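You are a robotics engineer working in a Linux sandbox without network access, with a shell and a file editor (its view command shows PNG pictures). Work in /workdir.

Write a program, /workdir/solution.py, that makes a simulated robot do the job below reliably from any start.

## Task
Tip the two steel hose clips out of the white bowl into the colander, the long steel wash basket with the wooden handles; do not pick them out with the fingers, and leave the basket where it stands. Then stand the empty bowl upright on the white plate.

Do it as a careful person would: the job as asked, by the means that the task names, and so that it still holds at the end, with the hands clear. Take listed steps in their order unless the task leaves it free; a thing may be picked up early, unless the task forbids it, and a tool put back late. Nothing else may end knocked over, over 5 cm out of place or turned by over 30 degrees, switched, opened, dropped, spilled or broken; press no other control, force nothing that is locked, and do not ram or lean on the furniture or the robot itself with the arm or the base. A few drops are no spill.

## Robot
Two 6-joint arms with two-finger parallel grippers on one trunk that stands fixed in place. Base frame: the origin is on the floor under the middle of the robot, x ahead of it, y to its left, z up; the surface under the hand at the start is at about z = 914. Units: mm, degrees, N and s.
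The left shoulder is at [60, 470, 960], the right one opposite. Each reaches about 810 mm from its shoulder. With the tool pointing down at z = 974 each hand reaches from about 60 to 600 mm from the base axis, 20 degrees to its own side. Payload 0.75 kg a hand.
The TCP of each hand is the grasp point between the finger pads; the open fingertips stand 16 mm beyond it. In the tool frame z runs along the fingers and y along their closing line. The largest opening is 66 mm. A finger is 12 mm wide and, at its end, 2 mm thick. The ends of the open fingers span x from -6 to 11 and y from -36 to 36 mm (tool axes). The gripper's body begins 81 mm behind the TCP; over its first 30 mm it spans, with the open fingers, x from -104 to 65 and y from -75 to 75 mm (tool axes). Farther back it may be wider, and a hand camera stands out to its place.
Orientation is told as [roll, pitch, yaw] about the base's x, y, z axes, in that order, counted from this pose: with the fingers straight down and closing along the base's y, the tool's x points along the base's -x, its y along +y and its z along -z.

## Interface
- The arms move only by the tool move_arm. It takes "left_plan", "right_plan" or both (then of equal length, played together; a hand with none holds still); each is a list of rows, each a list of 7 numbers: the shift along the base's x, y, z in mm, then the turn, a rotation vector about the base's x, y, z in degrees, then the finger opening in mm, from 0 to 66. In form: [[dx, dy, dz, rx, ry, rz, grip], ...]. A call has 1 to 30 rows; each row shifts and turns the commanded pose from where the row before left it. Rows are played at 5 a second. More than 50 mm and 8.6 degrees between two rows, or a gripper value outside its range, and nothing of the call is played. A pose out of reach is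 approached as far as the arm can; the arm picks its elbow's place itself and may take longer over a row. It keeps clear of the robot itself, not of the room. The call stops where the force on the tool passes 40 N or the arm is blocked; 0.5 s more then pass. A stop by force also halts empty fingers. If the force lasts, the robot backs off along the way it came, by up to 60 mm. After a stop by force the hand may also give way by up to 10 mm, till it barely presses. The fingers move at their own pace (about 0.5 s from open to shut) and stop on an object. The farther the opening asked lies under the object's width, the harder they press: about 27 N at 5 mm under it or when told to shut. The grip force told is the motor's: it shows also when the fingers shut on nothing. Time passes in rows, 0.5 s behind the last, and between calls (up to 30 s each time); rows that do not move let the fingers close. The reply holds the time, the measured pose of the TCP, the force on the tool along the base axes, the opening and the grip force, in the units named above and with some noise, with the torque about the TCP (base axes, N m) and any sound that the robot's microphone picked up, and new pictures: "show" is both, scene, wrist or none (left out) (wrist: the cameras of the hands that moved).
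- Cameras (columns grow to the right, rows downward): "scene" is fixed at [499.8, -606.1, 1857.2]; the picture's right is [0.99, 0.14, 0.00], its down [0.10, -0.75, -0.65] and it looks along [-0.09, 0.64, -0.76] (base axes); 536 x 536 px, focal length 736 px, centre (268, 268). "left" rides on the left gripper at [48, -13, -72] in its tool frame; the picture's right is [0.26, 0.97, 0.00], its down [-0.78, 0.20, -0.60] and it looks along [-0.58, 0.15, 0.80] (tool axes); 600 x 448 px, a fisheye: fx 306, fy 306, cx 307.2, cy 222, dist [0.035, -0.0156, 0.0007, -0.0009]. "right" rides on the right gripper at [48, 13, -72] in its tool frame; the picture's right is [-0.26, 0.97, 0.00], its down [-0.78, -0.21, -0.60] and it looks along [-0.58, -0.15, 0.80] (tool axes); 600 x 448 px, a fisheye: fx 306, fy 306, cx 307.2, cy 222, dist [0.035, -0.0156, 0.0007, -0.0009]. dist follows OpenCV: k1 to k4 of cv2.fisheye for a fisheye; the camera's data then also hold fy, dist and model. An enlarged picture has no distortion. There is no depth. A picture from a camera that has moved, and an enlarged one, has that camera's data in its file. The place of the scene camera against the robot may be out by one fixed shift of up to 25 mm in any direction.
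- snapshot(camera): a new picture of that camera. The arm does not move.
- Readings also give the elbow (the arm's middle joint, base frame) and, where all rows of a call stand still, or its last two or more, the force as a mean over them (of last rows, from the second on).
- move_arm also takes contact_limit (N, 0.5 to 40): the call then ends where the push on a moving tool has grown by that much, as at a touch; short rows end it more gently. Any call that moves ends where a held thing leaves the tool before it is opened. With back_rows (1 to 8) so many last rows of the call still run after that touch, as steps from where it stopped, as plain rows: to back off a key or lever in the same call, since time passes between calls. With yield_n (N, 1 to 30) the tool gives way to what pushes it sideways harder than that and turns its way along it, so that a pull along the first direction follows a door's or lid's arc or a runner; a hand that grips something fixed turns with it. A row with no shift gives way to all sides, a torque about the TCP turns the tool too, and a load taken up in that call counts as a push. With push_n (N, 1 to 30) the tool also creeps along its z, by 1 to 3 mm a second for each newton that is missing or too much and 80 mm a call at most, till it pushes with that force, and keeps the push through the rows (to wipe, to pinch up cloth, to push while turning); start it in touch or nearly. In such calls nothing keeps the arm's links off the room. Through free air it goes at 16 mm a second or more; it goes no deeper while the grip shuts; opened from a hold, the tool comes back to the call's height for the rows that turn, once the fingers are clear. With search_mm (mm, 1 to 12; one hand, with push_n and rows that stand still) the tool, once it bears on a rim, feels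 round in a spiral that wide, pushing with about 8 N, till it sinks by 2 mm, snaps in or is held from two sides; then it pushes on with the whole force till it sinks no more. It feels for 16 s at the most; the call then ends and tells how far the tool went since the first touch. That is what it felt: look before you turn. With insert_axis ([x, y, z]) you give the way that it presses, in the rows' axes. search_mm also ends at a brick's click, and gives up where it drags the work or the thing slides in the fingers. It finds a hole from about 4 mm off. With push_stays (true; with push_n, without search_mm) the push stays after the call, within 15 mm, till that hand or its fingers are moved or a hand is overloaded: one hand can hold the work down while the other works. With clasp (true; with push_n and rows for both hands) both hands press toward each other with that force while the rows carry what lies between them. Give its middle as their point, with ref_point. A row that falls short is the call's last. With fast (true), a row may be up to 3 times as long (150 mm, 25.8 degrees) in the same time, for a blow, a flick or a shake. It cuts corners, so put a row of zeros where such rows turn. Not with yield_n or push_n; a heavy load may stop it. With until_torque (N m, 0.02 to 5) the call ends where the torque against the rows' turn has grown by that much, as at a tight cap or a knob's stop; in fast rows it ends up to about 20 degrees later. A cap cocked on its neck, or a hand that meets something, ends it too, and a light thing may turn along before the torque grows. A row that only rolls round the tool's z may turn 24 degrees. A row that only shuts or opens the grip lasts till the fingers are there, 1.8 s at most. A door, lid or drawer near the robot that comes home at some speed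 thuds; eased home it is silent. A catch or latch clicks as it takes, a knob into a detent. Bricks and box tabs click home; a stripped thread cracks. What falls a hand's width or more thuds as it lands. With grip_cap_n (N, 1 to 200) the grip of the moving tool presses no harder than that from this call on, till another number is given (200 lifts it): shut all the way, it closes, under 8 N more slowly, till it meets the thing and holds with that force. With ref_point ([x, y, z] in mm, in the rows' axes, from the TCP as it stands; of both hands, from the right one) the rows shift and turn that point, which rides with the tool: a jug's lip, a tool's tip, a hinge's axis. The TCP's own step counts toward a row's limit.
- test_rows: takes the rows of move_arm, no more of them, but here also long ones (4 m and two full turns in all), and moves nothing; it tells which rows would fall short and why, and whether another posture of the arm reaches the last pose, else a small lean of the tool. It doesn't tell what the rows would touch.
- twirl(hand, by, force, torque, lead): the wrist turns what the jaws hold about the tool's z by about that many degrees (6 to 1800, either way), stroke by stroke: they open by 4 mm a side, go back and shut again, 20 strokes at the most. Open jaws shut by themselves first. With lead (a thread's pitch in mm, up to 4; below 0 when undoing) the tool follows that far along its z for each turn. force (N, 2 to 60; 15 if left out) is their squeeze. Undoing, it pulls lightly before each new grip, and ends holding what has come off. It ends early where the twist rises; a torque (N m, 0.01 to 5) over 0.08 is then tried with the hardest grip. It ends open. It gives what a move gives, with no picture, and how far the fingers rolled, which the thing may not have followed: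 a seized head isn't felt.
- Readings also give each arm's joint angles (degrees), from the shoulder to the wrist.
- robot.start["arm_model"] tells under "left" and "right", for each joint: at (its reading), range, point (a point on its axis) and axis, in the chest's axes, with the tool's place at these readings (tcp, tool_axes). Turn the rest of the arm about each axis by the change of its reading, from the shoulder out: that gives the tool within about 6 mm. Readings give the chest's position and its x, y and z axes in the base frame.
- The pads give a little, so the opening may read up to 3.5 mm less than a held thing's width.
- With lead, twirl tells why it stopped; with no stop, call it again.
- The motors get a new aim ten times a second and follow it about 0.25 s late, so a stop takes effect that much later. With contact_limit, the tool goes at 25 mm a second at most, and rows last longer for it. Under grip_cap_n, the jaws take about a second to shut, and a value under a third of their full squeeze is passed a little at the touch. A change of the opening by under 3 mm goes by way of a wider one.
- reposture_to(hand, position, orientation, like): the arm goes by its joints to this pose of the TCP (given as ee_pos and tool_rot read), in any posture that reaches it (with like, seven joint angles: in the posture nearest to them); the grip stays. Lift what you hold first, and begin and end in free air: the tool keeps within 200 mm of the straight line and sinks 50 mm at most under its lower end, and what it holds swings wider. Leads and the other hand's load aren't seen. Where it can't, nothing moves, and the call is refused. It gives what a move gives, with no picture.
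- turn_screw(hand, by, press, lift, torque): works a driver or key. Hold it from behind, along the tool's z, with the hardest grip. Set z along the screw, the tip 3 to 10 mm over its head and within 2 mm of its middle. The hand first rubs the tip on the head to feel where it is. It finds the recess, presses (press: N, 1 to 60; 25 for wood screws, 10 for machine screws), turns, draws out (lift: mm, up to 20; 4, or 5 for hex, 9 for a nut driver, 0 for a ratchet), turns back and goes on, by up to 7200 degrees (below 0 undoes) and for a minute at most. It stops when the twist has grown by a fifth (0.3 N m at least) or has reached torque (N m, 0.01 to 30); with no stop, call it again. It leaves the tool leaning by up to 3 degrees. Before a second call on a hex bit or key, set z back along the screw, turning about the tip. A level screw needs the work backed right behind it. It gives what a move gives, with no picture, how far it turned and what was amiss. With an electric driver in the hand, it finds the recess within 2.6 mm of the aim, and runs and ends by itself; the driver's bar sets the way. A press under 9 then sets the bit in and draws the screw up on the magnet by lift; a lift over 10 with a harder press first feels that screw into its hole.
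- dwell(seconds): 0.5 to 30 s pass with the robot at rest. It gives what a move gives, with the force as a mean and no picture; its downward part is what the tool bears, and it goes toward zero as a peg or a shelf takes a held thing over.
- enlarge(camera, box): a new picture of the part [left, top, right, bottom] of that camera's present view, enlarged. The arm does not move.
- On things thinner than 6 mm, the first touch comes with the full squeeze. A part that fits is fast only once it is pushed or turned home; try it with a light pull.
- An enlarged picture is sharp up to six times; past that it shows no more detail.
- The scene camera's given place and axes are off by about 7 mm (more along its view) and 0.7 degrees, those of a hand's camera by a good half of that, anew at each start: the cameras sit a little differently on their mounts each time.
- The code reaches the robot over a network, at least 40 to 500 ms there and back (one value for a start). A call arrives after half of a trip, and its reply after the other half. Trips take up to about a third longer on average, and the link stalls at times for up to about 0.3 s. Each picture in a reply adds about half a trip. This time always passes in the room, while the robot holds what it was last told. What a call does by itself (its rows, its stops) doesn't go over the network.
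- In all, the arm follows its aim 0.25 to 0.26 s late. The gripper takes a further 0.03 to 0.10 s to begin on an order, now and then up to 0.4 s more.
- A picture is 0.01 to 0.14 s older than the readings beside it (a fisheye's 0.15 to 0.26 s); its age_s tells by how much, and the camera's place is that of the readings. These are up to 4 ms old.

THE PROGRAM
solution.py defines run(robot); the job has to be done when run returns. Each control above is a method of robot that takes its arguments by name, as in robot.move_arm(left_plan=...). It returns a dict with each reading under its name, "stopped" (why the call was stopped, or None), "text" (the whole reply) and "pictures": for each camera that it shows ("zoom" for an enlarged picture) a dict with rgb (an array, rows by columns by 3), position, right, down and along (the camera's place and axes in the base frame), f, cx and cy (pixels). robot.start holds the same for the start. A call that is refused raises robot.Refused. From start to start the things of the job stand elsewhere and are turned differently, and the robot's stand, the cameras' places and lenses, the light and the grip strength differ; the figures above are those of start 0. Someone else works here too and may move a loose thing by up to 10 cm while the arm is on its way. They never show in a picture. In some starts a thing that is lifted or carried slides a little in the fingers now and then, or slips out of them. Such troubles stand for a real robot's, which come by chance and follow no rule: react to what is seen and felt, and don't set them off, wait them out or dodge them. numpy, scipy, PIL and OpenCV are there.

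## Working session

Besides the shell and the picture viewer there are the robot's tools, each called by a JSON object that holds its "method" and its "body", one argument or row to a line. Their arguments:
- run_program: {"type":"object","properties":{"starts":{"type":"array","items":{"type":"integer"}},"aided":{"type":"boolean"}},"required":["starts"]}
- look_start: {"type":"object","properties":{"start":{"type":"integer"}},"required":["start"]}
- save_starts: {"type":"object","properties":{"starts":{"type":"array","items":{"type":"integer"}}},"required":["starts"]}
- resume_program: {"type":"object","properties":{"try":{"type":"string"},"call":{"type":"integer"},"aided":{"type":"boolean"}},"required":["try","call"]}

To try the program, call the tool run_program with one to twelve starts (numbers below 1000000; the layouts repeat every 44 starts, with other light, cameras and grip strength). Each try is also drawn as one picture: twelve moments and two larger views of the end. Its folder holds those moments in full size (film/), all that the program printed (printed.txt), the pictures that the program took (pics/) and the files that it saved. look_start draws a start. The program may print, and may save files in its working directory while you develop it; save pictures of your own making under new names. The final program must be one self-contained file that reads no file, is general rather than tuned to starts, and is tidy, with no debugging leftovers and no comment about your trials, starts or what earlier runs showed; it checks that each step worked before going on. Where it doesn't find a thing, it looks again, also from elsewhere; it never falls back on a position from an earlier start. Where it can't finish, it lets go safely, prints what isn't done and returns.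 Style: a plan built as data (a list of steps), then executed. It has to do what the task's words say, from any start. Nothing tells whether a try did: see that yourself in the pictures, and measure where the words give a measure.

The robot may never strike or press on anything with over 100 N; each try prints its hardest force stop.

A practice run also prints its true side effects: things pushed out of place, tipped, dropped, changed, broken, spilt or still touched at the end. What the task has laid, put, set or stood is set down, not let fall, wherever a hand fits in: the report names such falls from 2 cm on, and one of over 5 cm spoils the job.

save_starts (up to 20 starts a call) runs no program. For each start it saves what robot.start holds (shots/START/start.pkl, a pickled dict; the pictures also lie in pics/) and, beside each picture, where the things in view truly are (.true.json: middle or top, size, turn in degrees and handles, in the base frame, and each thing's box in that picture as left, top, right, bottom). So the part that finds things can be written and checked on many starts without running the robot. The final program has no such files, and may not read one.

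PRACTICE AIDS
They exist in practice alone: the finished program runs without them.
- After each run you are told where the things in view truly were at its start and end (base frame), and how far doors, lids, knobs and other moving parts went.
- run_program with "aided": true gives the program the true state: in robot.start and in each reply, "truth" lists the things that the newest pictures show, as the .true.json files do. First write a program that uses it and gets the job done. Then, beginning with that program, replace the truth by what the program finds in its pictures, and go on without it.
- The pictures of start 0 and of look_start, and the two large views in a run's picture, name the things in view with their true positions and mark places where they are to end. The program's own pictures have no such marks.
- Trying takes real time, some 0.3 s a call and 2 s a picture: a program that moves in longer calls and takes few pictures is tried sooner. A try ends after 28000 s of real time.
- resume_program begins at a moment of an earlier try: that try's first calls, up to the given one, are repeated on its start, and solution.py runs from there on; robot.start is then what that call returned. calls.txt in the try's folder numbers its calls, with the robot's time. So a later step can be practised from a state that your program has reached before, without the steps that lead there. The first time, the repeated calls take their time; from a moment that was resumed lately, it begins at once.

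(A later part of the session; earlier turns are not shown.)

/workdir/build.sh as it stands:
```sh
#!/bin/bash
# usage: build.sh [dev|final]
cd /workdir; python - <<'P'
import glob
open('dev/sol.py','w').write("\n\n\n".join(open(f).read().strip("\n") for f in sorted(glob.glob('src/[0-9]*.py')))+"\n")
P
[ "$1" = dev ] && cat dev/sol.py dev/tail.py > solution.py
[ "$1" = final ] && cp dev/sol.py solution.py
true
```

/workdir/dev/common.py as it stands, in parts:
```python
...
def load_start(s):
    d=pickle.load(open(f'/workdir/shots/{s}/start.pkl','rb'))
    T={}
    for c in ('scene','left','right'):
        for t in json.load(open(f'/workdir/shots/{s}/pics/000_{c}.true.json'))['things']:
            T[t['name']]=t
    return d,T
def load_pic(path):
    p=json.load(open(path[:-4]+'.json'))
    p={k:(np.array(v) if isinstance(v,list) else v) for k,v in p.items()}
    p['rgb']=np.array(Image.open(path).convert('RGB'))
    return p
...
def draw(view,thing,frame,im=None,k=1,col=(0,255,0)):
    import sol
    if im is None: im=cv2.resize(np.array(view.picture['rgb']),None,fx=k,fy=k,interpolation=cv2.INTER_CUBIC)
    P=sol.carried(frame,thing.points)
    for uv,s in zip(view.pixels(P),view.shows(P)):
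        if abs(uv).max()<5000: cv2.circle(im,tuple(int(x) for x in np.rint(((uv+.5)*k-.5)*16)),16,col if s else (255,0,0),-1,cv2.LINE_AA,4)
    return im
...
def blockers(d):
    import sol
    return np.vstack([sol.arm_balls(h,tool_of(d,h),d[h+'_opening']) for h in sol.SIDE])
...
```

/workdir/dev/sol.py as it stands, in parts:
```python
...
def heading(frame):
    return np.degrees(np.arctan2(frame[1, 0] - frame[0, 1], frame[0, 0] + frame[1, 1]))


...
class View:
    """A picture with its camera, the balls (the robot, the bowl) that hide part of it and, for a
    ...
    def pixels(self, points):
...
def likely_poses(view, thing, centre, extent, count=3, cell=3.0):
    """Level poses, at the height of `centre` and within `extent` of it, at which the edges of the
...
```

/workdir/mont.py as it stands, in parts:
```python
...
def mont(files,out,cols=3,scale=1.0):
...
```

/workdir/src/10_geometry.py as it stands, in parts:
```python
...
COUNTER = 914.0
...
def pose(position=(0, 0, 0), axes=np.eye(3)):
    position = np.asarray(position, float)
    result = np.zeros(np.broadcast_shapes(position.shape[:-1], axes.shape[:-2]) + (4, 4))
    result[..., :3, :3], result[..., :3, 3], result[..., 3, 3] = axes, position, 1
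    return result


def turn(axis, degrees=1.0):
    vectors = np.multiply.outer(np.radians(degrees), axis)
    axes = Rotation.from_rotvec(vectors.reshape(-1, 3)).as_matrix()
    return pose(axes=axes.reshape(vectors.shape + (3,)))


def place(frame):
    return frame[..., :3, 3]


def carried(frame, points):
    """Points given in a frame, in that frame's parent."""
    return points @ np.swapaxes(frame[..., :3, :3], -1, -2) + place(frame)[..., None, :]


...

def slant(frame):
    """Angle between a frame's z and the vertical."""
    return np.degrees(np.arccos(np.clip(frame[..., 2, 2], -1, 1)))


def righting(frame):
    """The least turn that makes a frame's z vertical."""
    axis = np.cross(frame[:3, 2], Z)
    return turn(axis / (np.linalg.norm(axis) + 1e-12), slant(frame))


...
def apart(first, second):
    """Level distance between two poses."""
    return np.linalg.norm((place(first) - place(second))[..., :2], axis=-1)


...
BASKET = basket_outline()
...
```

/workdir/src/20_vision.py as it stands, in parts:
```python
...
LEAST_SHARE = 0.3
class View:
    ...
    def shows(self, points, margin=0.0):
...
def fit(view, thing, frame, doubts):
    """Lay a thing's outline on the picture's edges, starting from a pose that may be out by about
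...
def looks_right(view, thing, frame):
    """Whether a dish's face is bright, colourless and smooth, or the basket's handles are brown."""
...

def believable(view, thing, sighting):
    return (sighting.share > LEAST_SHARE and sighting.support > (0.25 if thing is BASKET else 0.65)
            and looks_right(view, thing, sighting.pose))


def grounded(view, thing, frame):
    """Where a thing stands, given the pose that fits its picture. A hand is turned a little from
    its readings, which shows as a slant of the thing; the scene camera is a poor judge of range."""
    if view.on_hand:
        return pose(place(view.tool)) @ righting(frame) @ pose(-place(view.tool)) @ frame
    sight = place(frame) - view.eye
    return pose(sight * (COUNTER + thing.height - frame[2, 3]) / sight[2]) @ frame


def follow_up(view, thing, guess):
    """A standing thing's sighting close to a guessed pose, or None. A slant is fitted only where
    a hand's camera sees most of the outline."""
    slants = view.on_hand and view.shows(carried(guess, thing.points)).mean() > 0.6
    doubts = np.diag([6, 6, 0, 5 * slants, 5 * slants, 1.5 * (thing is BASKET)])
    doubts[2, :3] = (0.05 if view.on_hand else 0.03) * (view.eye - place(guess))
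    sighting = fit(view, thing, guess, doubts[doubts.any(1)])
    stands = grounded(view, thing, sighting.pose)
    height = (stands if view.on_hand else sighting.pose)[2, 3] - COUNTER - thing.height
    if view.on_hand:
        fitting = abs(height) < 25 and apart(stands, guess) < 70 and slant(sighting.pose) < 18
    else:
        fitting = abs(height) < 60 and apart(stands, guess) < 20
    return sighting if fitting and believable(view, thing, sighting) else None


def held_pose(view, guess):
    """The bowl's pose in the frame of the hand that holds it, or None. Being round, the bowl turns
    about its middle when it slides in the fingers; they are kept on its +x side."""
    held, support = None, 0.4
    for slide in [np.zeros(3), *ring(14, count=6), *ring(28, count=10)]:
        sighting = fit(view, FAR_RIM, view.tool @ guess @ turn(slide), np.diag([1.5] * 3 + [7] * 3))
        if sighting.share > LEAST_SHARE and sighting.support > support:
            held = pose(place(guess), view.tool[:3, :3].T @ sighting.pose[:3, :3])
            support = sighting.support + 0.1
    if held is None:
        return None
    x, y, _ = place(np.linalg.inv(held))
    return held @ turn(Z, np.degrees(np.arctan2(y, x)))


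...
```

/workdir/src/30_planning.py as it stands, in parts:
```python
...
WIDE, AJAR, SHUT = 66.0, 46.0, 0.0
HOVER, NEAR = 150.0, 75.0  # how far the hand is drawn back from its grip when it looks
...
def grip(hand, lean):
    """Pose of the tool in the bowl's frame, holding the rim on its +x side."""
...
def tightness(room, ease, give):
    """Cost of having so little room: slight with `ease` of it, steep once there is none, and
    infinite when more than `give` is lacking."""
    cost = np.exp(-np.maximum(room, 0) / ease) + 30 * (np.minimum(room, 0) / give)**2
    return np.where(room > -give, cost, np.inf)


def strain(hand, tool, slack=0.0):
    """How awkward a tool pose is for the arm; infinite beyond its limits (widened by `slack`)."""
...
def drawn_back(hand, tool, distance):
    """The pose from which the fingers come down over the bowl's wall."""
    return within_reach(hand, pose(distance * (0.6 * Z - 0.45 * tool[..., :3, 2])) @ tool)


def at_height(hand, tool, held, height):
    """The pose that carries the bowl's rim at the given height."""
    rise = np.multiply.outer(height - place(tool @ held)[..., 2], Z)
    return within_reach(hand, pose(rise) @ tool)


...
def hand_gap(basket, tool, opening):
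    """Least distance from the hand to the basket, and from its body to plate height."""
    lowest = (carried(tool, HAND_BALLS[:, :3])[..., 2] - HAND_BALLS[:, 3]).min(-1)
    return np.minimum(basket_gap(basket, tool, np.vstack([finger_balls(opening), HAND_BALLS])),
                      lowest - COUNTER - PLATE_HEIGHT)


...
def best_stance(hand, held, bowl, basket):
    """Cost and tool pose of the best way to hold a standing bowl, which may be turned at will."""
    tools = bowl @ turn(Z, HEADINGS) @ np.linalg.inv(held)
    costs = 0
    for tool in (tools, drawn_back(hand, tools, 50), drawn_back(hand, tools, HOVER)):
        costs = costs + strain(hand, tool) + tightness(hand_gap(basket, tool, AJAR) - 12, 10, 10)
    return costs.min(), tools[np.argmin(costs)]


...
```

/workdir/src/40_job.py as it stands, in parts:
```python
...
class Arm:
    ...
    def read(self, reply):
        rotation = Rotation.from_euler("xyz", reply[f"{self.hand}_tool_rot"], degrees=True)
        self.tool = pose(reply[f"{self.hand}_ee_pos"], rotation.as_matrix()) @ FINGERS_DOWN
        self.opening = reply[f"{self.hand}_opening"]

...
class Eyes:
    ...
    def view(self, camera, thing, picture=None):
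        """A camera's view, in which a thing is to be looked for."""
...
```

View /workdir/runs/009_start11/film.png

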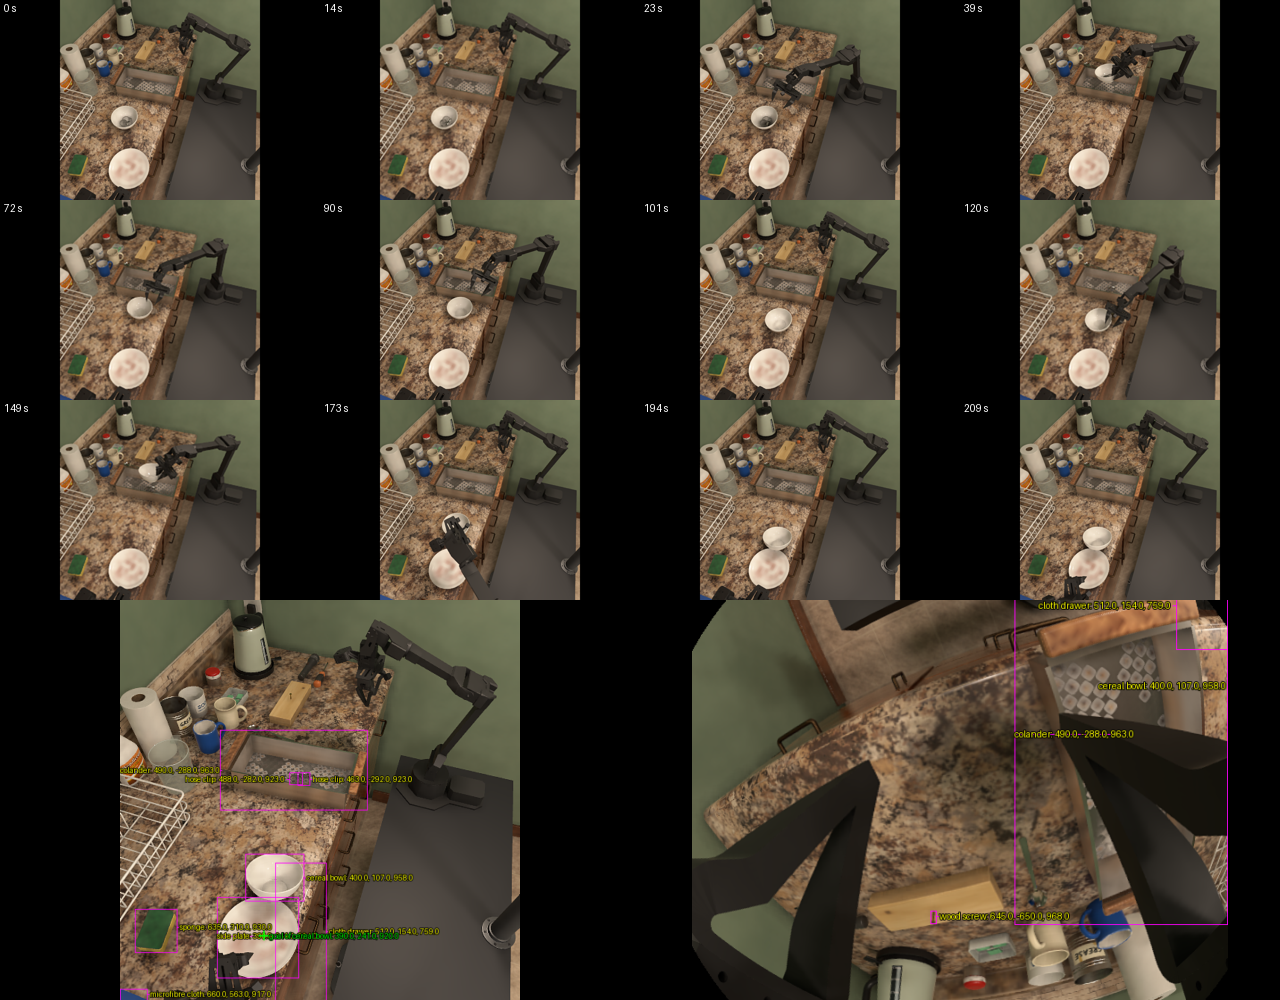

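```bash
cd /workdir && ls runs/009_start11/pics | grep png | tail -28 | tr '\n' ' '; ls dev; cat dev/mont.py 2>/dev/null || cat mont.py; cat dev/common.py
```

```text
091_right.png 092_scene.png 094_right.png 097_right.png 099_right.png 103_right.png 110_right.png 114_left.png 115_scene.png 116_zoom.png 117_scene.png 119_left.png 121_left.png 123_left.png 126_left.png 132_scene.png 133_zoom.png 134_zoom.png 135_zoom.png 136_zoom.png 137_left.png 140_left.png 141_scene.png 142_zoom.png 143_zoom.png 144_zoom.png 145_scene.png 147_left.png common.py
exp1.py
exp2.py
kin.py
kin_part.py
log.txt
sol.py
t1.py
t10.py
t11.py
t12.py
t13.py
t14.py
t15.py
t16.py
t2.py
t3.py
t4.py
t5.py
t6.py
t7.py
t8.py
t9.py
tail.py
import sys
from PIL import Image
def mont(files,out,cols=3,scale=1.0):
    import os
    files=[f for f in files if not isinstance(f,str) or os.path.exists(f) or print("missing",f)]
    ims=[Image.open(f).convert('RGB') if isinstance(f,str) else Image.fromarray(f) for f in files]
    ims=[i.resize((int(i.width*scale),int(i.height*scale)),Image.LANCZOS) for i in ims]
    w=max(i.width for i in ims);h=max(i.height for i in ims)
    W=Image.new('RGB',(w*min(cols,len(ims)),h*((len(ims)+cols-1)//cols)))
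    for k,i in enumerate(ims): W.paste(i,(w*(k%cols),h*(k//cols)))
    W.save(out)
if __name__=='__main__':
    mont(sys.argv[4:],sys.argv[1],int(sys.argv[2]),float(sys.argv[3]))
import json,pickle,os
import numpy as np, cv2
from PIL import Image
def load_start(s):
    d=pickle.load(open(f'/workdir/shots/{s}/start.pkl','rb'))
    T={}
    for c in ('scene','left','right'):
        for t in json.load(open(f'/workdir/shots/{s}/pics/000_{c}.true.json'))['things']:
            T[t['name']]=t
    return d,T
def load_pic(path):
    p=json.load(open(path[:-4]+'.json'))
    p={k:(np.array(v) if isinstance(v,list) else v) for k,v in p.items()}
    p['rgb']=np.array(Image.open(path).convert('RGB'))
    return p
def project(p,P):
    d=(np.asarray(P,float)-p['position'])@np.array([p['right'],p['down'],p['along']]).T
    if 'dist' in p:
        r=np.hypot(d[...,0],d[...,1]);t=np.arctan2(r,d[...,2]);k=p['dist']
        s=t*(1+k[0]*t**2+k[1]*t**4+k[2]*t**6+k[3]*t**8)/np.maximum(r,1e-9)
    else: s=1/d[...,2]
    return np.stack([p['cx']+p['f']*s*d[...,0]-.5,p['cy']+p['f']*s*d[...,1]-.5],-1)
def topview(p,z,x0,x1,y0,y1,st):
    X,Y=np.meshgrid(np.arange(x0,x1,st),np.arange(y0,y1,st))
    uv=project(p,np.stack([X,Y,np.full(X.shape,z)],-1)).astype(np.float32)
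    return cv2.remap(p['rgb'],uv[...,0],uv[...,1],cv2.INTER_LINEAR)
import sys; sys.path.insert(0,'/workdir')
from mont import mont
np.set_printoptions(precision=2,suppress=True,linewidth=200)
def draw(view,thing,frame,im=None,k=1,col=(0,255,0)):
    import sol
    if im is None: im=cv2.resize(np.array(view.picture['rgb']),None,fx=k,fy=k,interpolation=cv2.INTER_CUBIC)
    P=sol.carried(frame,thing.points)
    for uv,s in zip(view.pixels(P),view.shows(P)):
        if abs(uv).max()<5000: cv2.circle(im,tuple(int(x) for x in np.rint(((uv+.5)*k-.5)*16)),16,col if s else (255,0,0),-1,cv2.LINE_AA,4)
    return im
def tool_of(d,h):
    import sol
    return sol.pose(d[h+'_ee_pos'],sol.Rotation.from_euler('xyz',d[h+'_tool_rot'],degrees=True).as_matrix())@sol.FINGERS_DOWN
def blockers(d):
    import sol
    return np.vstack([sol.arm_balls(h,tool_of(d,h),d[h+'_opening']) for h in sol.SIDE])
def wrist_view(path,opening):
    import sol
    p=load_pic(path);h='left' if 'left' in path else 'right';s=sol.SIDE[h]
    CAM=sol.pose([48,-13*s,-72],sol.Rotation.from_matrix(np.array([[.256*s,.967,0],[-.78,.205*s,-.595],[-.575,.152*s,.803]]).T).as_matrix())
    tool=sol.pose(p['position'],np.array([p['right'],p['down'],p['along']]).T)@np.linalg.inv(CAM)
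    return sol.View(p,sol.arm_balls(h,tool,opening),tool=tool)
def shade(v,im):
    U,V=np.meshgrid(np.arange(-1.1,1.1,.03),np.arange(-.8,.8,.03));t=np.hypot(U,V)+1e-9
    P=v.eye+300*np.stack([U/t*np.sin(t),V/t*np.sin(t),np.cos(t)],-1).reshape(-1,3)@v.axes
    for uv in v.pixels(P[v.covers(P)&~v.shows(P)]): cv2.circle(im,tuple(int(x) for x in uv),1,(0,128,255),-1)
    return im
```

```bash
cd /workdir && p=runs/009_start11/pics; python mont.py /tmp/m.png 3 0.8 $p/114_left.png $p/119_left.png $p/121_left.png $p/123_left.png $p/126_left.png $p/132_scene.png $p/038_right.png $p/040_right.png $p/045_right.png; sed -n 94,108p runs/009_start11/calls.txt | cut -c1-200
```

```text
94 171.7 s move_arm
95 171.9 s snapshot
96 172.2 s snapshot
97 172.5 s enlarge
98 172.7 s snapshot
99 176.0 s move_arm
100 176.2 s snapshot
101 178.9 s move_arm
102 179.1 s snapshot
103 180.7 s move_arm
104 180.8 s snapshot
105 183.7 s move_arm
106 183.8 s snapshot
107 187.0 s move_arm
108 188.5 s move_arm
```

View /tmp/m.png

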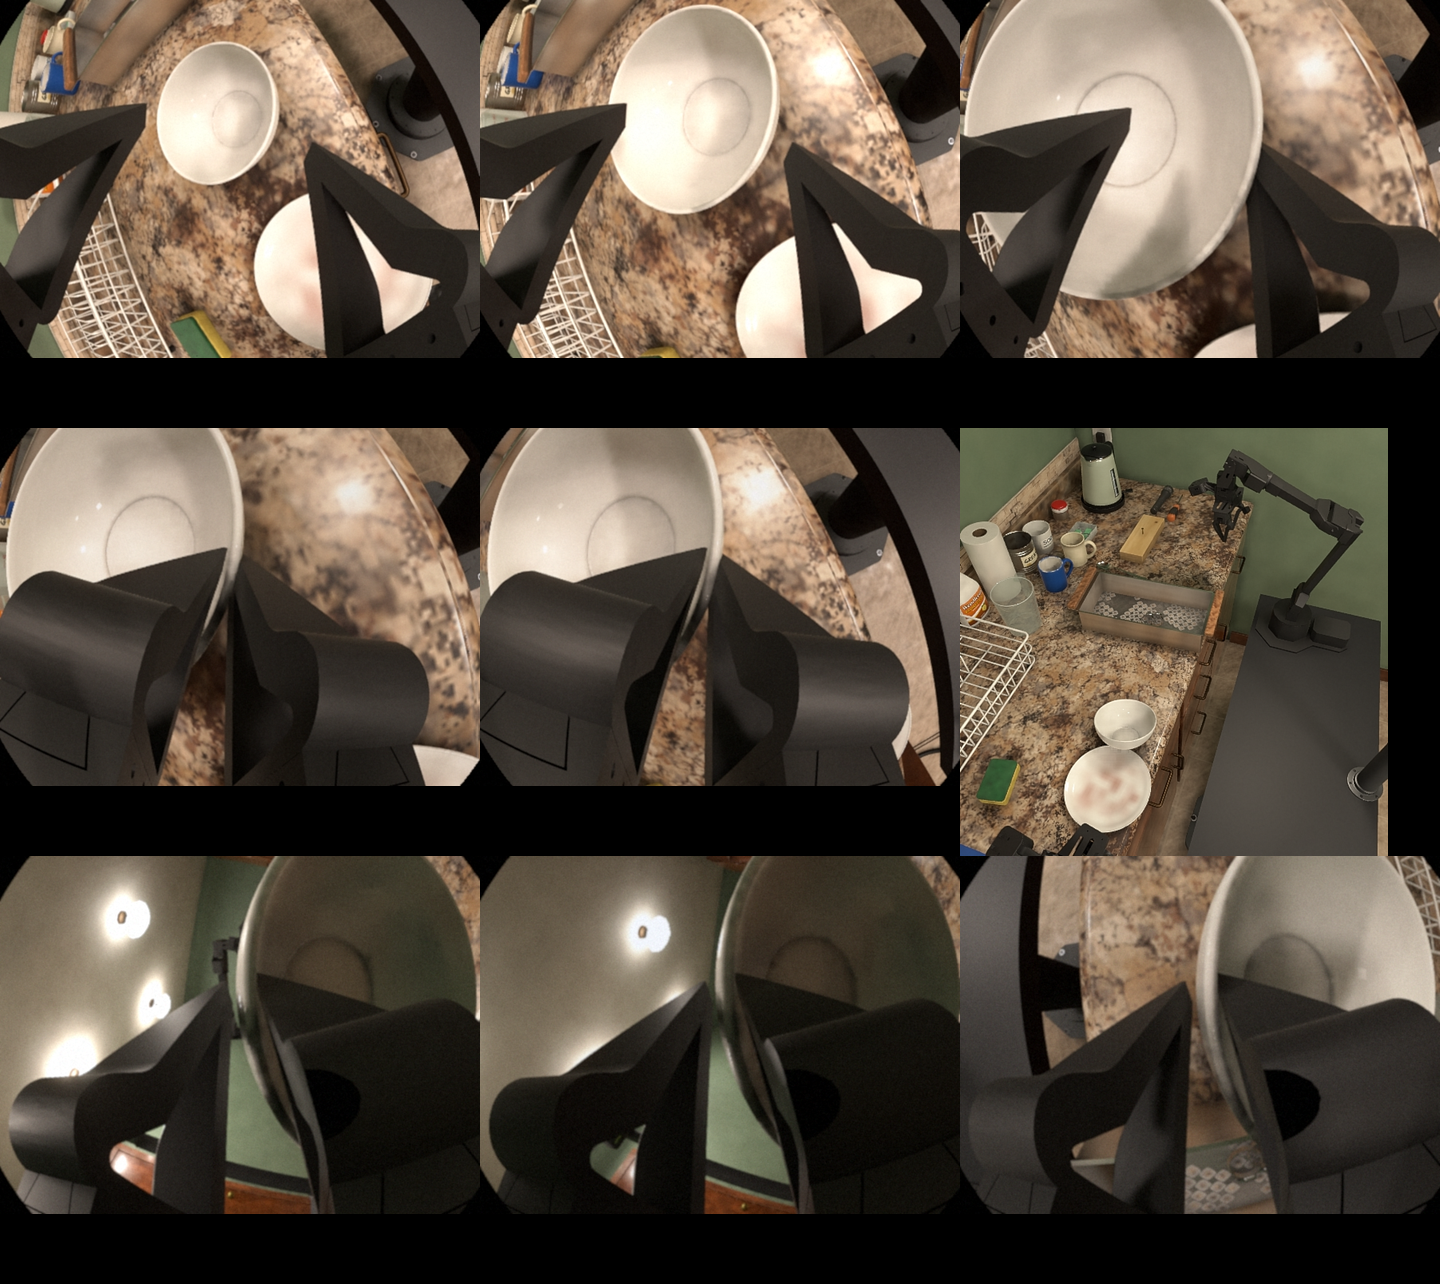

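```bash
cd /workdir && grep -v "^  mv" runs/009_start97/log.txt | cut -c1-130 | head -70; echo; grep -n "PRINT\|^[A-Z]" runs/009_start10/log.txt | cut -c1-250; for s in 1 4 10 14 97; do echo == $s; grep -B6 "^LIFT" runs/009_start$s/log.txt | grep "mv\|held" | cut -c1-150; done
```

```text
SURVEY 0.0
  see 2 bowl scene OK [462. 158. 981.] z -23 sl 0 sup 0.95 sh 0.74 True err [-8.  8.]
  see 3 plate scene OK [359. 381. 933.] z -13 sl 0 sup 0.95 sh 1.00 True err [-5.  2.]
  see 3 basket scene OK [ 458.  -12. 1000.] z -1 sl 0 sup 0.37 sh 0.81 True err [-12.  18.] yaw 0.1
CALIBRATE 0.0
  see 5 bowl wrist OK [471. 149. 976.] z -3 sl 3 sup 0.95 sh 0.87 True err [ 1. -1.]
  clutter 5 22
  see 7 bowl scene OK [461. 155. 981.] z -37 sl 0 sup 0.91 sh 0.96 True err [-9.  5.]
PLAN [('grasp', 'left', 25), ('lift', 'left'), ('pour', 'left'), ('stand_on_plate', 'left'), ('release', 'left'), ('park', 'left')
GRASP 8.4
  see 9 bowl wrist OK [472. 149. 973.] z -7 sl 2 sup 0.92 sh 0.87 True err [ 2. -1.]
  clutter 9 24
  see 11 bowl scene OK [470. 157. 981.] z 17 sl 0 sup 0.91 sh 0.75 True err [0. 7.]
  see 12 basket scene OK [ 467.  -13. 1000.] z -8 sl 0 sup 0.49 sh 0.73 True err [-3. 17.] yaw 0.2
  see 14 bowl wrist OK [472. 148. 974.] z -7 sl 2 sup 0.93 sh 0.78 True err [ 2. -2.]
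  clutter 14 32
  held 18 [ 65.  -0. -23.] [4. 2. 1.] tilt 5
  clutter 18 64
LIFT 27.7
  held 20 [ 63.   0. -27.] [-3.  0. -1.] tilt 7
  clutter 20 47
POUR 31.1
  held 22 [ 63.  -0. -27.] [ 0.  1. -0.] tilt 2
  clutter 22 47
  see 23 basket scene OK [ 468.  -12. 1000.] z -10 sl 0 sup 0.54 sh 0.82 True err [-2. 18.] yaw -0.4
  held 25 [ 62.  -0. -29.] [-2. -1. -1.] tilt 51
  clutter 25 3
  held 27 [ 62.  -0. -30.] [-1. -5.  0.] tilt 102
  clutter 27 0
STAND_ON_PLATE 57.1
  held 30 [ 63.   0. -27.] [3. 6. 0.] tilt 6
  clutter 30 0
  see 32 plate scene OK [368. 382. 933.] z 8 sl 0 sup 0.95 sh 0.61 True err [4. 3.]
  held 34 [ 63.  -0. -26.] [ 0. -0.  0.] tilt 1
  clutter 34 0
   ! 36 stopped in row 3 (left hand): the force on the tool changed by as much as was asked; the commanded pose now lies on the ro
   ! 37 stopped in row 3 (left hand): the force on the tool changed by as much as was asked; the commanded pose now lies on the ro
   ! 38 stopped in row 2 (left hand): the force on the tool changed by as much as was asked; the commanded pose now lies on the ro
  see 40 plate scene no [363. 336. 933.] z -41 sl 0 sup 0.73 sh 0.30 True err [ -1. -43.]
  see 41 plate scene no [369. 384. 933.] z -8 sl 0 sup 0.67 sh 0.33 False err [5. 5.]
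  see 42 plate scene no [397. 310. 933.] z -70 sl 0 sup -0.22 sh 0.53 False err [ 33. -69.]
  held 45 [ 63.  -0. -26.] [-0.  0. -0.] tilt 0
  clutter 45 0
  see 47 plate scene OK [368. 382. 933.] z 5 sl 0 sup 0.95 sh 0.66 True err [4. 3.]
  held 49 [ 63.   0. -26.] [ 0.  0. -0.] tilt 1
  clutter 49 0
   ! 51 stopped in row 15 (left hand): the force on the tool changed by as much as was asked; the commanded pose now lies on the r
  see 53 plate scene no [366. 356. 933.] z -59 sl 0 sup 0.63 sh 0.38 True err [  2. -23.]
  see 54 plate scene no [369. 383. 933.] z -5 sl 0 sup 0.76 sh 0.31 False err [5. 4.]
  see 55 plate scene no [398. 332. 933.] z -21 sl 0 sup -0.19 sh 0.60 False err [ 34. -47.]
RELEASE 95.2
  see 59 bowl wrist OK [378. 384. 973.] z -9 sl 2 sup 0.91 sh 0.88 True err [ 3. -8.]
  clutter 59 0
SURVEY 107.8
  see 62 bowl scene OK [381. 391. 981.] z -7 sl 0 sup 0.93 sh 1.00 True err [ 6. -1.]
  see 63 plate scene OK [368. 382. 933.] z 7 sl 0 sup 0.94 sh 0.70 True err [4. 3.]
  see 63 basket scene OK [ 468.  -12. 1000.] z -9 sl 0 sup 0.51 sh 0.84 True err [-2. 18.] yaw 0.4
PRINT Done
END 107.8 real 361

1:SURVEY 0.0
16:CALIBRATE 16.4
21:PLAN [('grasp', 'left', 25), ('lift', 'left'), ('pour', 'left'), ('stand_on_plate', 'left'), ('release', 'left'), ('park', 'left')]
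22:GRASP 24.0
35:LIFT 43.0
39:POUR 46.3
51:STAND_ON_PLATE 73.0
65:RELEASE 91.9
72:SURVEY 103.2
76:PRINT Done
77:END 103.2 real 347
== 1
  mv 16 r [547.  18. 948.] e [-1. -3. -0.] q [ 563.   -5.   36. -126.] F 20 op 46.4 B [620.   0. 948.] 0
  mv 18 r [549.  18. 949.] e [-0. -2.  0.] q [ 563.   -5.   36. -126.] F 17 op 12.7 B [618.  -8. 953.] 10
  held 19 None
  mv 46 l [477.  54. 946.] e [0. 1. 0.] q [491. -23.  36. -89.] F 7 op 46.0 B [530.  23. 948.] 0
  mv 48 l [478.  53. 946.] e [1. 0. 1.] q [491. -23.  35. -88.] F 12 op 9.7 B [530.  27. 951.] 5
  held 49 [ 63.  -0. -28.] [-1.  5. -1.] tilt 4
== 4
  mv 15 l [416. 180. 952.] e [-0. -2. -1.] q [381. -42.  35. -58.] F 7 op 45.9 B [470. 150. 948.] 0
  mv 17 l [416. 180. 950.] e [-1. -2. -2.] q [382. -42.  35. -58.] F 6 op 9.2 B [471. 153. 951.] 6
  held 18 [ 65.   0. -22.] [4. 4. 1.] tilt 6
== 10
  mv 20 l [409. 225. 948.] e [-1. -0. -0.] q [357. -45.  38. -50.] F 6 op 46.0 B [470. 200. 948.] 0
  mv 22 l [409. 224. 948.] e [-0. -0. -0.] q [357. -45.  38. -50.] F 6 op 9.9 B [471. 204. 952.] 7
  held 23 [ 65.   0. -20.] [6. 4. 2.] tilt 7
== 14
  mv 15 l [414. 136. 950.] e [ 0. -1. -1.] q [409. -39.  37. -60.] F 6 op 46.0 B [470. 100. 948.] 0
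  mv 17 l [414. 135. 950.] e [ 1. -2. -1.] q [409. -40.  37. -59.] F 7 op 10.2 B [471. 105. 951.] 5
  held 18 [ 64.  -0. -23.] [3. 1. 1.] tilt 3
== 97
  mv 15 l [419. 179. 946.] e [ 1. -0. -1.] q [391. -43.  39. -52.] F 8 op 46.0 B [470. 150. 948.] 0
  mv 17 l [419. 178. 946.] e [ 2. -1. -1.] q [390. -44.  39. -50.] F 6 op 10.1 B [474. 155. 951.] 6
  held 18 [ 65.  -0. -23.] [4. 2. 1.] tilt 5
```

```bash
cd /workdir && sed -n '/^STAND_ON_PLATE/,/^SURVEY/p' runs/009_start97/log.txt | grep "mv" | cut -c1-150; for s in 1 4 10 14; do echo == $s; grep -B8 -A1 "^RELEASE" runs/009_start$s/log.txt | grep "mv" | cut -c1-150; done; sed -n 1,16p runs/009_start10/log.txt | cut -c1-150
```

```text
  mv 29 l [ 378.  352. 1026.] e [-6. -2. -7.] q [383. -43.  79. -23.] F 17 op 9.6 B [ 426.  317. 1030.] 10
  mv 33 l [ 331.  431. 1028.] e [ 3.  1. -8.] q [363. -35.  88. -12.] F 15 op 9.6 B [ 378.  393. 1029.] 5
  mv 35 l [328. 432. 984.] e [-0.  2. -2.] q [334. -35.  80.  -6.] F 3 op 9.6 B [375. 393. 985.] 4
  mv 36 l [327. 432. 981.] e [-1.  2. 46.] q [333. -35.  80.  -7.] F 7 op 9.6 B [374. 394. 982.] 5
  mv 37 l [327. 432. 981.] e [-1.  2. 45.] q [333. -35.  80.  -6.] F 2 op 9.6 B [374. 394. 982.] 5
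  mv 38 l [326. 431. 980.] e [-2.  1. 44.] q [332. -35.  80.  -6.] F 2 op 9.6 B [374. 393. 981.] 5
  mv 43 l [ 326.  430. 1026.] e [ -1.  -1. -10.] q [358. -36.  88. -11.] F 13 op 9.6 B [ 372.  392. 1028.] 5
  mv 44 l [ 376.  370. 1032.] e [-3.  1. -4.] q [391. -37.  80. -22.] F 17 op 9.6 B [ 422.  332. 1034.] 4
  mv 48 l [ 330.  431. 1032.] e [ 3.  0. -5.] q [363. -36.  88. -12.] F 16 op 9.6 B [ 377.  393. 1034.] 5
  mv 50 l [326. 431. 988.] e [-1.  0.  3.] q [332. -36.  80.  -5.] F 7 op 9.6 B [374. 393. 991.] 3
  mv 51 l [330. 430. 952.] e [ 2. -0. 17.] q [315. -38.  74.  -0.] F 5 op 9.6 B [378. 392. 956.] 3
  mv 56 l [328. 429. 953.] e [-1. -1.  1.] q [315. -37.  74.  -1.] F 6 op 46.5 B [375. 392. 954.] 0
  mv 57 l [ 329.  446. 1019.] e [-0. -5. -5.] q [358. -36.  88.  -7.] F 11 op 46.5 B [375. 392. 954.] 0
  mv 58 l [ 330.  470. 1090.] e [ 2. -1. -6.] q [412. -35. 102. -12.] F 10 op 66.0 B [375. 392. 954.] 0
  mv 60 l [ 303.  471. 1154.] e [ 3.  1. -4.] q [467.  -1. 110.   0.] F 11 op 66.0 B [375. 392. 954.] 0
== 1
  mv 29 r [ 479. -210. 1092.] e [  6.   1. -17.] q [ 468.    5.   50. -142.] F 21 op 10.6 B [ 527. -253. 1072.] 13
  mv 30 r [ 462.   23. 1046.] e [  1.  -4. -12.] q [ 567.  -12.   57. -117.] F 29 op 10.6 B [ 526.   15. 1032.] 13
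  mv 32 r [466.  30. 976.] e [ 1. -2. -5.] q [ 540.  -15.   40. -112.] F 7 op 10.6 B [536.  18. 963.] 12
  mv 33 r [466.  30. 964.] e [ 1. -1. 34.] q [ 536.  -16.   38. -110.] F 4 op 10.6 B [536.  19. 954.] 11
  mv 34 r [465.  30. 964.] e [-1. -0. -1.] q [ 536.  -16.   39. -110.] F 15 op 45.8 B [530.  23. 948.] 0
  mv 56 l [ 466.  281. 1017.] e [  0.  -1. -19.] q [415. -21.  48. -82.] F 19 op 10.1 B [ 528.  269. 1014.] 2
  mv 58 l [462. 280. 984.] e [-4. -2. -2.] q [388. -26.  39. -75.] F 5 op 10.1 B [523. 267. 982.] 4
  mv 59 l [466. 281. 957.] e [-0. -1. 21.] q [377. -30.  34. -71.] F 4 op 10.1 B [526. 267. 957.] 4
  mv 62 l [464. 283. 956.] e [-2.  2. -1.] q [377. -29.  35. -72.] F 4 op 46.2 B [528. 267. 954.] 0
== 4
  mv 33 l [ 349.  457. 1030.] e [ 2. -3. -9.] q [370. -34.  84. -20.] F 15 op 9.2 B [ 396.  423. 1022.] 4
  mv 35 l [345. 458. 987.] e [-2. -1. -1.] q [338. -34.  76. -13.] F 4 op 9.2 B [391. 424. 980.] 2
  mv 36 l [346. 458. 962.] e [-1. -1. 24.] q [324. -36.  71.  -9.] F 8 op 9.2 B [392. 424. 955.] 2
  mv 39 l [346. 458. 962.] e [-0.  0.  0.] q [324. -36.  71.  -9.] F 8 op 46.2 B [391. 424. 954.] 0
== 10
  mv 41 l [291. 498. 994.] e [-2. -0. -1.] q [335. -23.  85.   5.] F 5 op 8.8 B [329. 440. 982.] 1
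  mv 42 l [291. 497. 967.] e [-2. -1. 22.] q [318. -23.  80.   7.] F 6 op 8.7 B [329. 439. 955.] 1
  mv 47 l [290. 496. 967.] e [-0. -1.  1.] q [319. -23.  80.   7.] F 6 op 45.8 B [329. 440. 954.] 0
== 14
  mv 33 l [ 361.  389. 1025.] e [  2.  -2. -10.] q [373. -39.  81. -22.] F 16 op 9.8 B [ 410.  347. 1023.] 4
  mv 35 l [356. 390. 984.] e [-2. -1. -1.] q [344. -40.  74. -15.] F 5 op 9.8 B [406. 348. 982.] 3
  mv 36 l [358. 389. 957.] e [ 0. -1. 22.] q [330. -42.  69. -10.] F 3 op 9.8 B [408. 347. 956.] 3
  mv 39 l [359. 389. 957.] e [ 0. -0.  0.] q [330. -42.  70. -10.] F 3 op 45.8 B [408. 346. 954.] 0
SURVEY 0.0
  see 2 bowl scene OK [483. 170. 981.] z 25 sl 0 sup 0.96 sh 1.00 True err [ 13. -30.]
  see 3 plate scene OK [338. 415. 933.] z 30 sl 0 sup 0.97 sh 1.00 True err [ 10. -20.]
  see 3 basket scene no [ 437. -113. 1000.] z -13 sl 0 sup 0.20 sh 1.00 True err [ 20. -32.] yaw 6.5
  see 3 basket scene no [ 413. -115. 1000.] z -17 sl 0 sup 0.17 sh 1.00 True err [ -4. -34.] yaw 6.5
  see 3 basket scene no [ 445. -178. 1000.] z -17 sl 0 sup -0.05 sh 1.00 True err [ 28. -97.] yaw 7.0
  see 4 basket wrist no [ 673.  476. 1021.] z -6 sl 4 sup 0.25 sh 0.71 True err [256. 557.] yaw 85.1
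  see 4 basket wrist no [ 646.  504. 1038.] z 14 sl 4 sup 0.24 sh 0.70 True err [229. 585.] yaw 85.7
  see 4 basket wrist no [799. 250. 999.] z -1 sl 0 sup -0.05 sh 0.35 False err [382. 331.] yaw 81.1
  mv 5 l [ 299.  400. 1159.] e [-1.  0.  1.] q [470.  -0. 109.  29.] F 11 op 66.0 B [470. 200. 948.] 0
  see 6 basket wrist no [ 519.   13. 1010.] z 10 sl 0 sup -0.31 sh 0.39 False err [102.  94.] yaw -65.0
  see 6 basket wrist no [ 597. -127.  991.] z -9 sl 0 sup -0.10 sh 0.32 False err [180. -46.] yaw -65.2
  see 6 basket wrist no [ 589. -104.  990.] z -10 sl 0 sup -0.29 sh 0.34 True err [172. -23.] yaw -64.8
  mv 7 l [ 330.  181. 1157.] e [ 0.  1. -1.] q [561.   0. 113. -22.] F 25 op 66.0 B [470. 200. 948.] 0
  see 8 basket wrist OK [423. -67. 995.] z -5 sl 0 sup 0.65 sh 0.54 True err [ 6. 14.] yaw 7.2
CALIBRATE 16.4
```

```bash
cd /workdir && cp -r src src_bak1 && python - <<'P'
import re
def sub(path, old, new):
    s=open(path).read(); assert s.count(old)==1,(path,old,s.count(old)); open(path,'w').write(s.replace(old,new))
g='src/10_geometry.py'; v='src/20_vision.py'; p='src/30_planning.py'; j='src/40_job.py'
sub(g,'''def slant(frame):
    """Angle between a frame's z and the vertical."""
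    return np.degrees(np.arccos(np.clip(frame[..., 2, 2], -1, 1)))


def righting(frame):
    """The least turn that makes a frame's z vertical."""
    axis = np.cross(frame[:3, 2], Z)
    return turn(axis / (np.linalg.norm(axis) + 1e-12), slant(frame))
''','''def slant(frame, up=Z):
    """Angle between a frame's z and `up`."""
    return np.degrees(np.arccos(np.clip(frame[:3, 2] @ up, -1, 1)))


def righting(frame, up=Z):
    """The least turn that brings a frame's z along `up`."""
    axis = np.cross(frame[:3, 2], up)
    return turn(axis / (np.linalg.norm(axis) + 1e-12), slant(frame, up))
''')
s=open(v).read()
a=s.index('def believable'); b=s.index('def held_pose')
s=s[:a]+'''def believable(view, thing, sighting):
    least_support = (0.4 if view.on_hand else 0.25) if thing is BASKET else 0.65
    return (sighting.share > LEAST_SHARE and sighting.support > least_support
            and looks_right(view, thing, sighting.pose))


def grounded(view, thing, frame, up=Z):
    """Where a thing stands, given the pose that fits its picture. A hand is turned a little from
    its readings, which shows as a slant of the thing; the scene camera is a poor judge of range."""
    if view.on_hand:
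        return pose(place(view.tool)) @ righting(frame, up) @ pose(-place(view.tool)) @ frame
    sight = place(frame) - view.eye
    return pose(sight * (COUNTER + thing.height - frame[2, 3]) / sight[2]) @ frame


def follow_up(view, thing, guess, leaning=False):
    """A thing's sighting close to a guessed pose, or None. A slant is fitted only where most of
    the outline shows, and either a hand's camera sees it or it is thought to be `leaning`."""
    in_full = view.shows(carried(guess, thing.points)).mean() > 0.6
    tilt = in_full * (14 if leaning else 5 * view.on_hand)
    doubts = np.diag([6, 6, 0, tilt, tilt, 1.5 * (thing is BASKET)])
    doubts[2, :3] = (0.05 if view.on_hand else 0.03) * (view.eye - place(guess))
    sighting = fit(view, thing, guess, doubts[doubts.any(1)])
    stands = grounded(view, thing, sighting.pose, guess[:3, 2])
    height = (stands if view.on_hand else sighting.pose)[2, 3] - COUNTER - thing.height
    off, askew = apart(stands, guess), slant(sighting.pose, guess[:3, 2])
    if view.on_hand:
        fitting = -25 < height < 25 + slant(guess) and off < 70 and askew < 18
    elif leaning:
        fitting = abs(height) < 60 and off < 35 and 6 < askew < 40
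    else:
        fitting = abs(height) < 60 and off < 20
    return sighting if fitting and believable(view, thing, sighting) else None


'''+s[b:]
open(v,'w').write(s)

sub(p,'''def at_height(hand''','''def poised(tool):
    """The pose from which the fingers slide along the bowl's wall to their grip."""
    return tool @ pose(-45 * Z)


def at_height(hand''')
sub(p,'''    costs = 0
    for tool in (tools, drawn_back(hand, tools, 50), drawn_back(hand, tools, HOVER)):
        costs = costs + strain(hand, tool) + tightness(hand_gap(basket, tool, AJAR) - 12, 10, 10)
''','''    costs = tightness(place(tools)[:, 2] - COUNTER - 28, 2, 6)
    for tool, opening in ((tools, AJAR), (poised(tools), WIDE),
                          (drawn_back(hand, tools, HOVER), WIDE)):
        costs += strain(hand, tool) + tightness(hand_gap(basket, tool, opening) - 12, 10, 10)
''')
P
cat dev/t6.py; cat dev/t9.py | head -60
```

```text
from common import *
from sol import *
import time
def world(T):
    c=T['colander']
    return standing(T['cereal bowl']['centre']),pose([*T['side plate']['centre'][:2],COUNTER+PLATE_HEIGHT]),pose([*c['centre'][:2],COUNTER+BASKET_HEIGHT])@turn(Z,(c['yaw']+90)%180-90)
def show(b,p,k):
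    try: plan=make_plan(b,p,k,False)
    except Setback as e: return 'NONE'
    o='';cur=b
    for st in plan:
        h=st.arguments[0]
        f=lambda t:'%.0f/%.0f/%.0f/%.0f'%tuple(posture(h,t)[:4])
        if st.action=='grasp': held=np.linalg.inv(grip(*st.arguments));o+=f' | {h[0]}{st.arguments[1]} '+f(best_stance(h,held,cur,k)[1])
        if st.action=='pour':
            c,P=best_pour(h,held,k);q=posture(h,np.array([tipped(P,t)@np.linalg.inv(held) for t in range(0,106,5)]))
            out=np.cross(P.axis,Z);d=(np.linalg.inv(k)@P.level)[:3,:3]@out
            o+=' POUR c%.1f at %s lip %.0f dir %.0f d %.0f spin %.0f'%(c,place(np.linalg.inv(k)@P.level)[:2].round(),np.degrees(np.arctan2(out[1],out[0]))%360,np.degrees(np.arctan2(d[1],d[0])),q.stretch.max(),q.spin.min())
        if st.action=='stand_on_counter': cur=st.arguments[1];o+=f' ->{place(cur)[:2].round()}'
        if st.action=='stand_on_plate': o+=' plate '+f(best_stance(h,held,standing(place(p),6),k)[1])
    return o
if __name__=='__main__':
  t0=time.time()
  for s in range(20):
    d,T=load_start(s);print(s,show(*world(T)))
  print(time.time()-t0)
from common import *
import sol,time,sys
from sol import *
H=np.array([[[s*208,y,11] for y in np.linspace(-70,70,40)] for s in(-1,1)],float)
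res=[]
for s in sorted(int(x) for x in os.listdir('../shots')):
    d,T=load_start(s);v=View(d['pictures']['scene'],blockers(d));th=BASKET;n='colander'
    for k,g in enumerate(likely_poses(v,th,np.array([500,50,COUNTER+th.height]),(300,600))):
        D=np.diag([6.,6,0,0,0,1.5])[[0,1,2,5]];D[2,:3]=0.03*(v.eye-place(g))
        si=fit(v,th,g,D)
        P=carried(si.pose,H);sh=v.shows(P);c=v.colours(v.pixels(P));grey=c.mean(-1)+5
        if not sh.any(): sh[:]=True
        warm=(c[...,0]-c[...,2])/grey;grain=abs(grey-np.roll(grey,2,1))/grey
        p=place(si.pose);q=v.eye+(p-v.eye)*(1000-v.eye[2])/(p[2]-v.eye[2])
        allw=np.median((v.rgb[...,0]-v.rgb[...,2])/(v.rgb.mean(-1)+5))
        res.append([s,k,*(q-[*T[n]['centre'][:2],0])[:2],p[2]-1000,np.linalg.norm(q-place(g)),si.support,si.share,np.median(warm[sh]),np.percentile(warm[sh],25),np.median(grain[sh]),allw])
r=np.array(res);good=np.hypot(r[:,2],r[:,3])<70
g=r[good&(r[:,1]==0)];print(len(g),'\n',g.min(0),'\n',np.median(g,0),'\n',g.max(0))
print(g[np.argsort(g[:,6])[:5]]);print(g[np.argsort(g[:,9])[:5]])
b=r[~good];print('wrong');print(b[np.argsort(-b[:,6])[:14]])
```

```bash
cd /workdir && ./build.sh && cd dev && python t6.py | cut -c1-200; cat > t17.py <<'E'
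from common import *
from sol import *
d,T=load_start(10)
ims=[]
for pic in (d['pictures']['scene'],load_pic('../runs/009_start10/pics/001_scene.png')):
  v=View(pic,blockers(d))
  for k,g in enumerate(likely_poses(v,BASKET,np.array([500,0,1000.]),(300,660))):
    D=np.diag([6.,6,0,0,0,1.5])[[0,1,2,5]];D[2,:3]=0.03*(v.eye-place(g))
    si=fit(v,BASKET,g,D);s2=fit(v,BASKET,si.pose,D)
    print(place(g),heading(g),place(si.pose),heading(si.pose),si.support,'|',place(s2.pose),s2.support)
    if k==0:
        im=draw(v,BASKET,si.pose,k=4);uv=v.pixels(carried(si.pose,BASKET.points))*4;a=(uv.min(0)-50).astype(int).clip(0);b=(uv.max(0)+50).astype(int)
        ims.append(im[a[1]:b[1],a[0]:b[0]])
mont(ims,'/tmp/m.png',2)
E
python t17.py
```

```text
0  | l25 447/-35/38/-68 POUR c2.1 at [-100.    0.] lip 225 dir 27 d 559 spin -128 plate 332/-42/69/-14
1  | r35 566/1/37/-134 POUR c1.8 at [-55.  14.] lip 155 dir -67 d 485 spin -139 ->[527.  49.] | l25 477/-25/35/-87 plate 383/-43/41/-53
2  | l25 447/-35/38/-68 POUR c2.7 at [-100.    0.] lip 235 dir 30 d 567 spin -115 plate 317/-41/71/-10
3  | l25 389/-43/40/-53 POUR c1.7 at [-100.    0.] lip 225 dir 26 d 548 spin -128 plate 321/-40/73/-8
4  | l25 389/-43/40/-53 POUR c1.2 at [-100.    0.] lip 225 dir 20 d 523 spin -121 plate 315/-41/72/-9
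5  | l25 398/-41/38/-57 POUR c2.3 at [-100.    0.] lip 225 dir 31 d 560 spin -128 plate 320/-42/69/-13
6  | l25 413/-39/38/-62 POUR c1.8 at [-100.    0.] lip 225 dir 25 d 552 spin -129 plate 314/-39/75/-5
7  | l25 389/-43/40/-53 POUR c1.5 at [-100.    0.] lip 225 dir 14 d 551 spin -134 plate 311/-40/73/-8
8  | l25 362/-44/39/-51 POUR c1.3 at [-100.    0.] lip 225 dir 19 d 531 spin -123 plate 295/-36/79/0
9  | l25 389/-43/40/-53 POUR c1.2 at [-100.    0.] lip 225 dir 20 d 523 spin -121 plate 307/-39/75/-5
10  | l25 362/-44/39/-51 POUR c1.3 at [-100.    0.] lip 225 dir 13 d 542 spin -129 plate 286/-35/81/2
11  | r25 508/3/35/-130 POUR c1.8 at [ 0. 14.] lip 145 dir -59 d 445 spin -140 ->[440.  52.] | l25 425/-38/38/-64 plate 337/-45/62/-21
12  | l25 413/-39/38/-62 POUR c1.8 at [-100.    0.] lip 225 dir 25 d 552 spin -129 plate 324/-40/73/-8
13  | l25 389/-43/40/-53 POUR c1.6 at [-100.    0.] lip 225 dir 23 d 549 spin -129 plate 323/-40/73/-8
14  | l25 413/-39/38/-62 POUR c4.5 at [-100.   14.] lip 235 dir 30 d 566 spin -113 plate 324/-43/67/-15
15  | l25 423/-40/40/-59 POUR c4.6 at [-100.    0.] lip 235 dir 37 d 572 spin -119 plate 342/-43/67/-16
16  | l25 389/-43/40/-53 POUR c1.6 at [-100.    0.] lip 225 dir 22 d 546 spin -127 plate 321/-40/74/-7
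17  | r15 530/16/47/-142 POUR c1.6 at [-80.  14.] lip 135 dir -40 d 468 spin -130 ->[465.  18.] | l25 458/-30/36/-77 plate 344/-46/57/-28
18  | l25 413/-39/38/-62 POUR c1.8 at [-100.    0.] lip 225 dir 25 d 552 spin -129 plate 327/-43/67/-16
19  | l25 389/-43/40/-53 POUR c1.2 at [-100.    0.] lip 225 dir 19 d 520 spin -120 plate 297/-37/79/-1
96.54116344451904
[ 425. -117. 1000.] 7.499999999999999 [ 424.85  -91.76 1017.01] 6.583759749092997 0.28040253488641037 | [ 431.68  -74.37 1030.13] 0.4440468236019737
[ 434.  -15. 1000.] 5.0 [424.63 -26.82 987.26] 5.7368385821685255 0.06003017174570184 | [422.63 -28.79 985.27] 0.008020526484439247
[ 446. -180. 1000.] 7.499999999999999 [ 442.54 -200.44  984.86] 6.74118615700571 -0.032693053546704744 | [ 442.68 -201.52  985.02] -0.011387473658511513
[ 437. -114. 1000.] 7.499999999999999 [ 434.63 -131.9   986.69] 6.460338849752623 0.20314151362368935 | [ 435.07 -132.95  984.74] 0.21121017556441457
[ 410. -111. 1000.] 7.499999999999999 [ 410.19 -139.22  983.09] 6.470291208672281 0.16952244858992727 | [ 410.13 -141.59  981.03] 0.14987651925337941
[ 446. -180. 1000.] 7.499999999999999 [ 442.41 -203.9   982.8 ] 7.009230885136335 -0.047662283244885896 | [ 442.11 -204.71  982.4 ] -0.048021096932260615
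```

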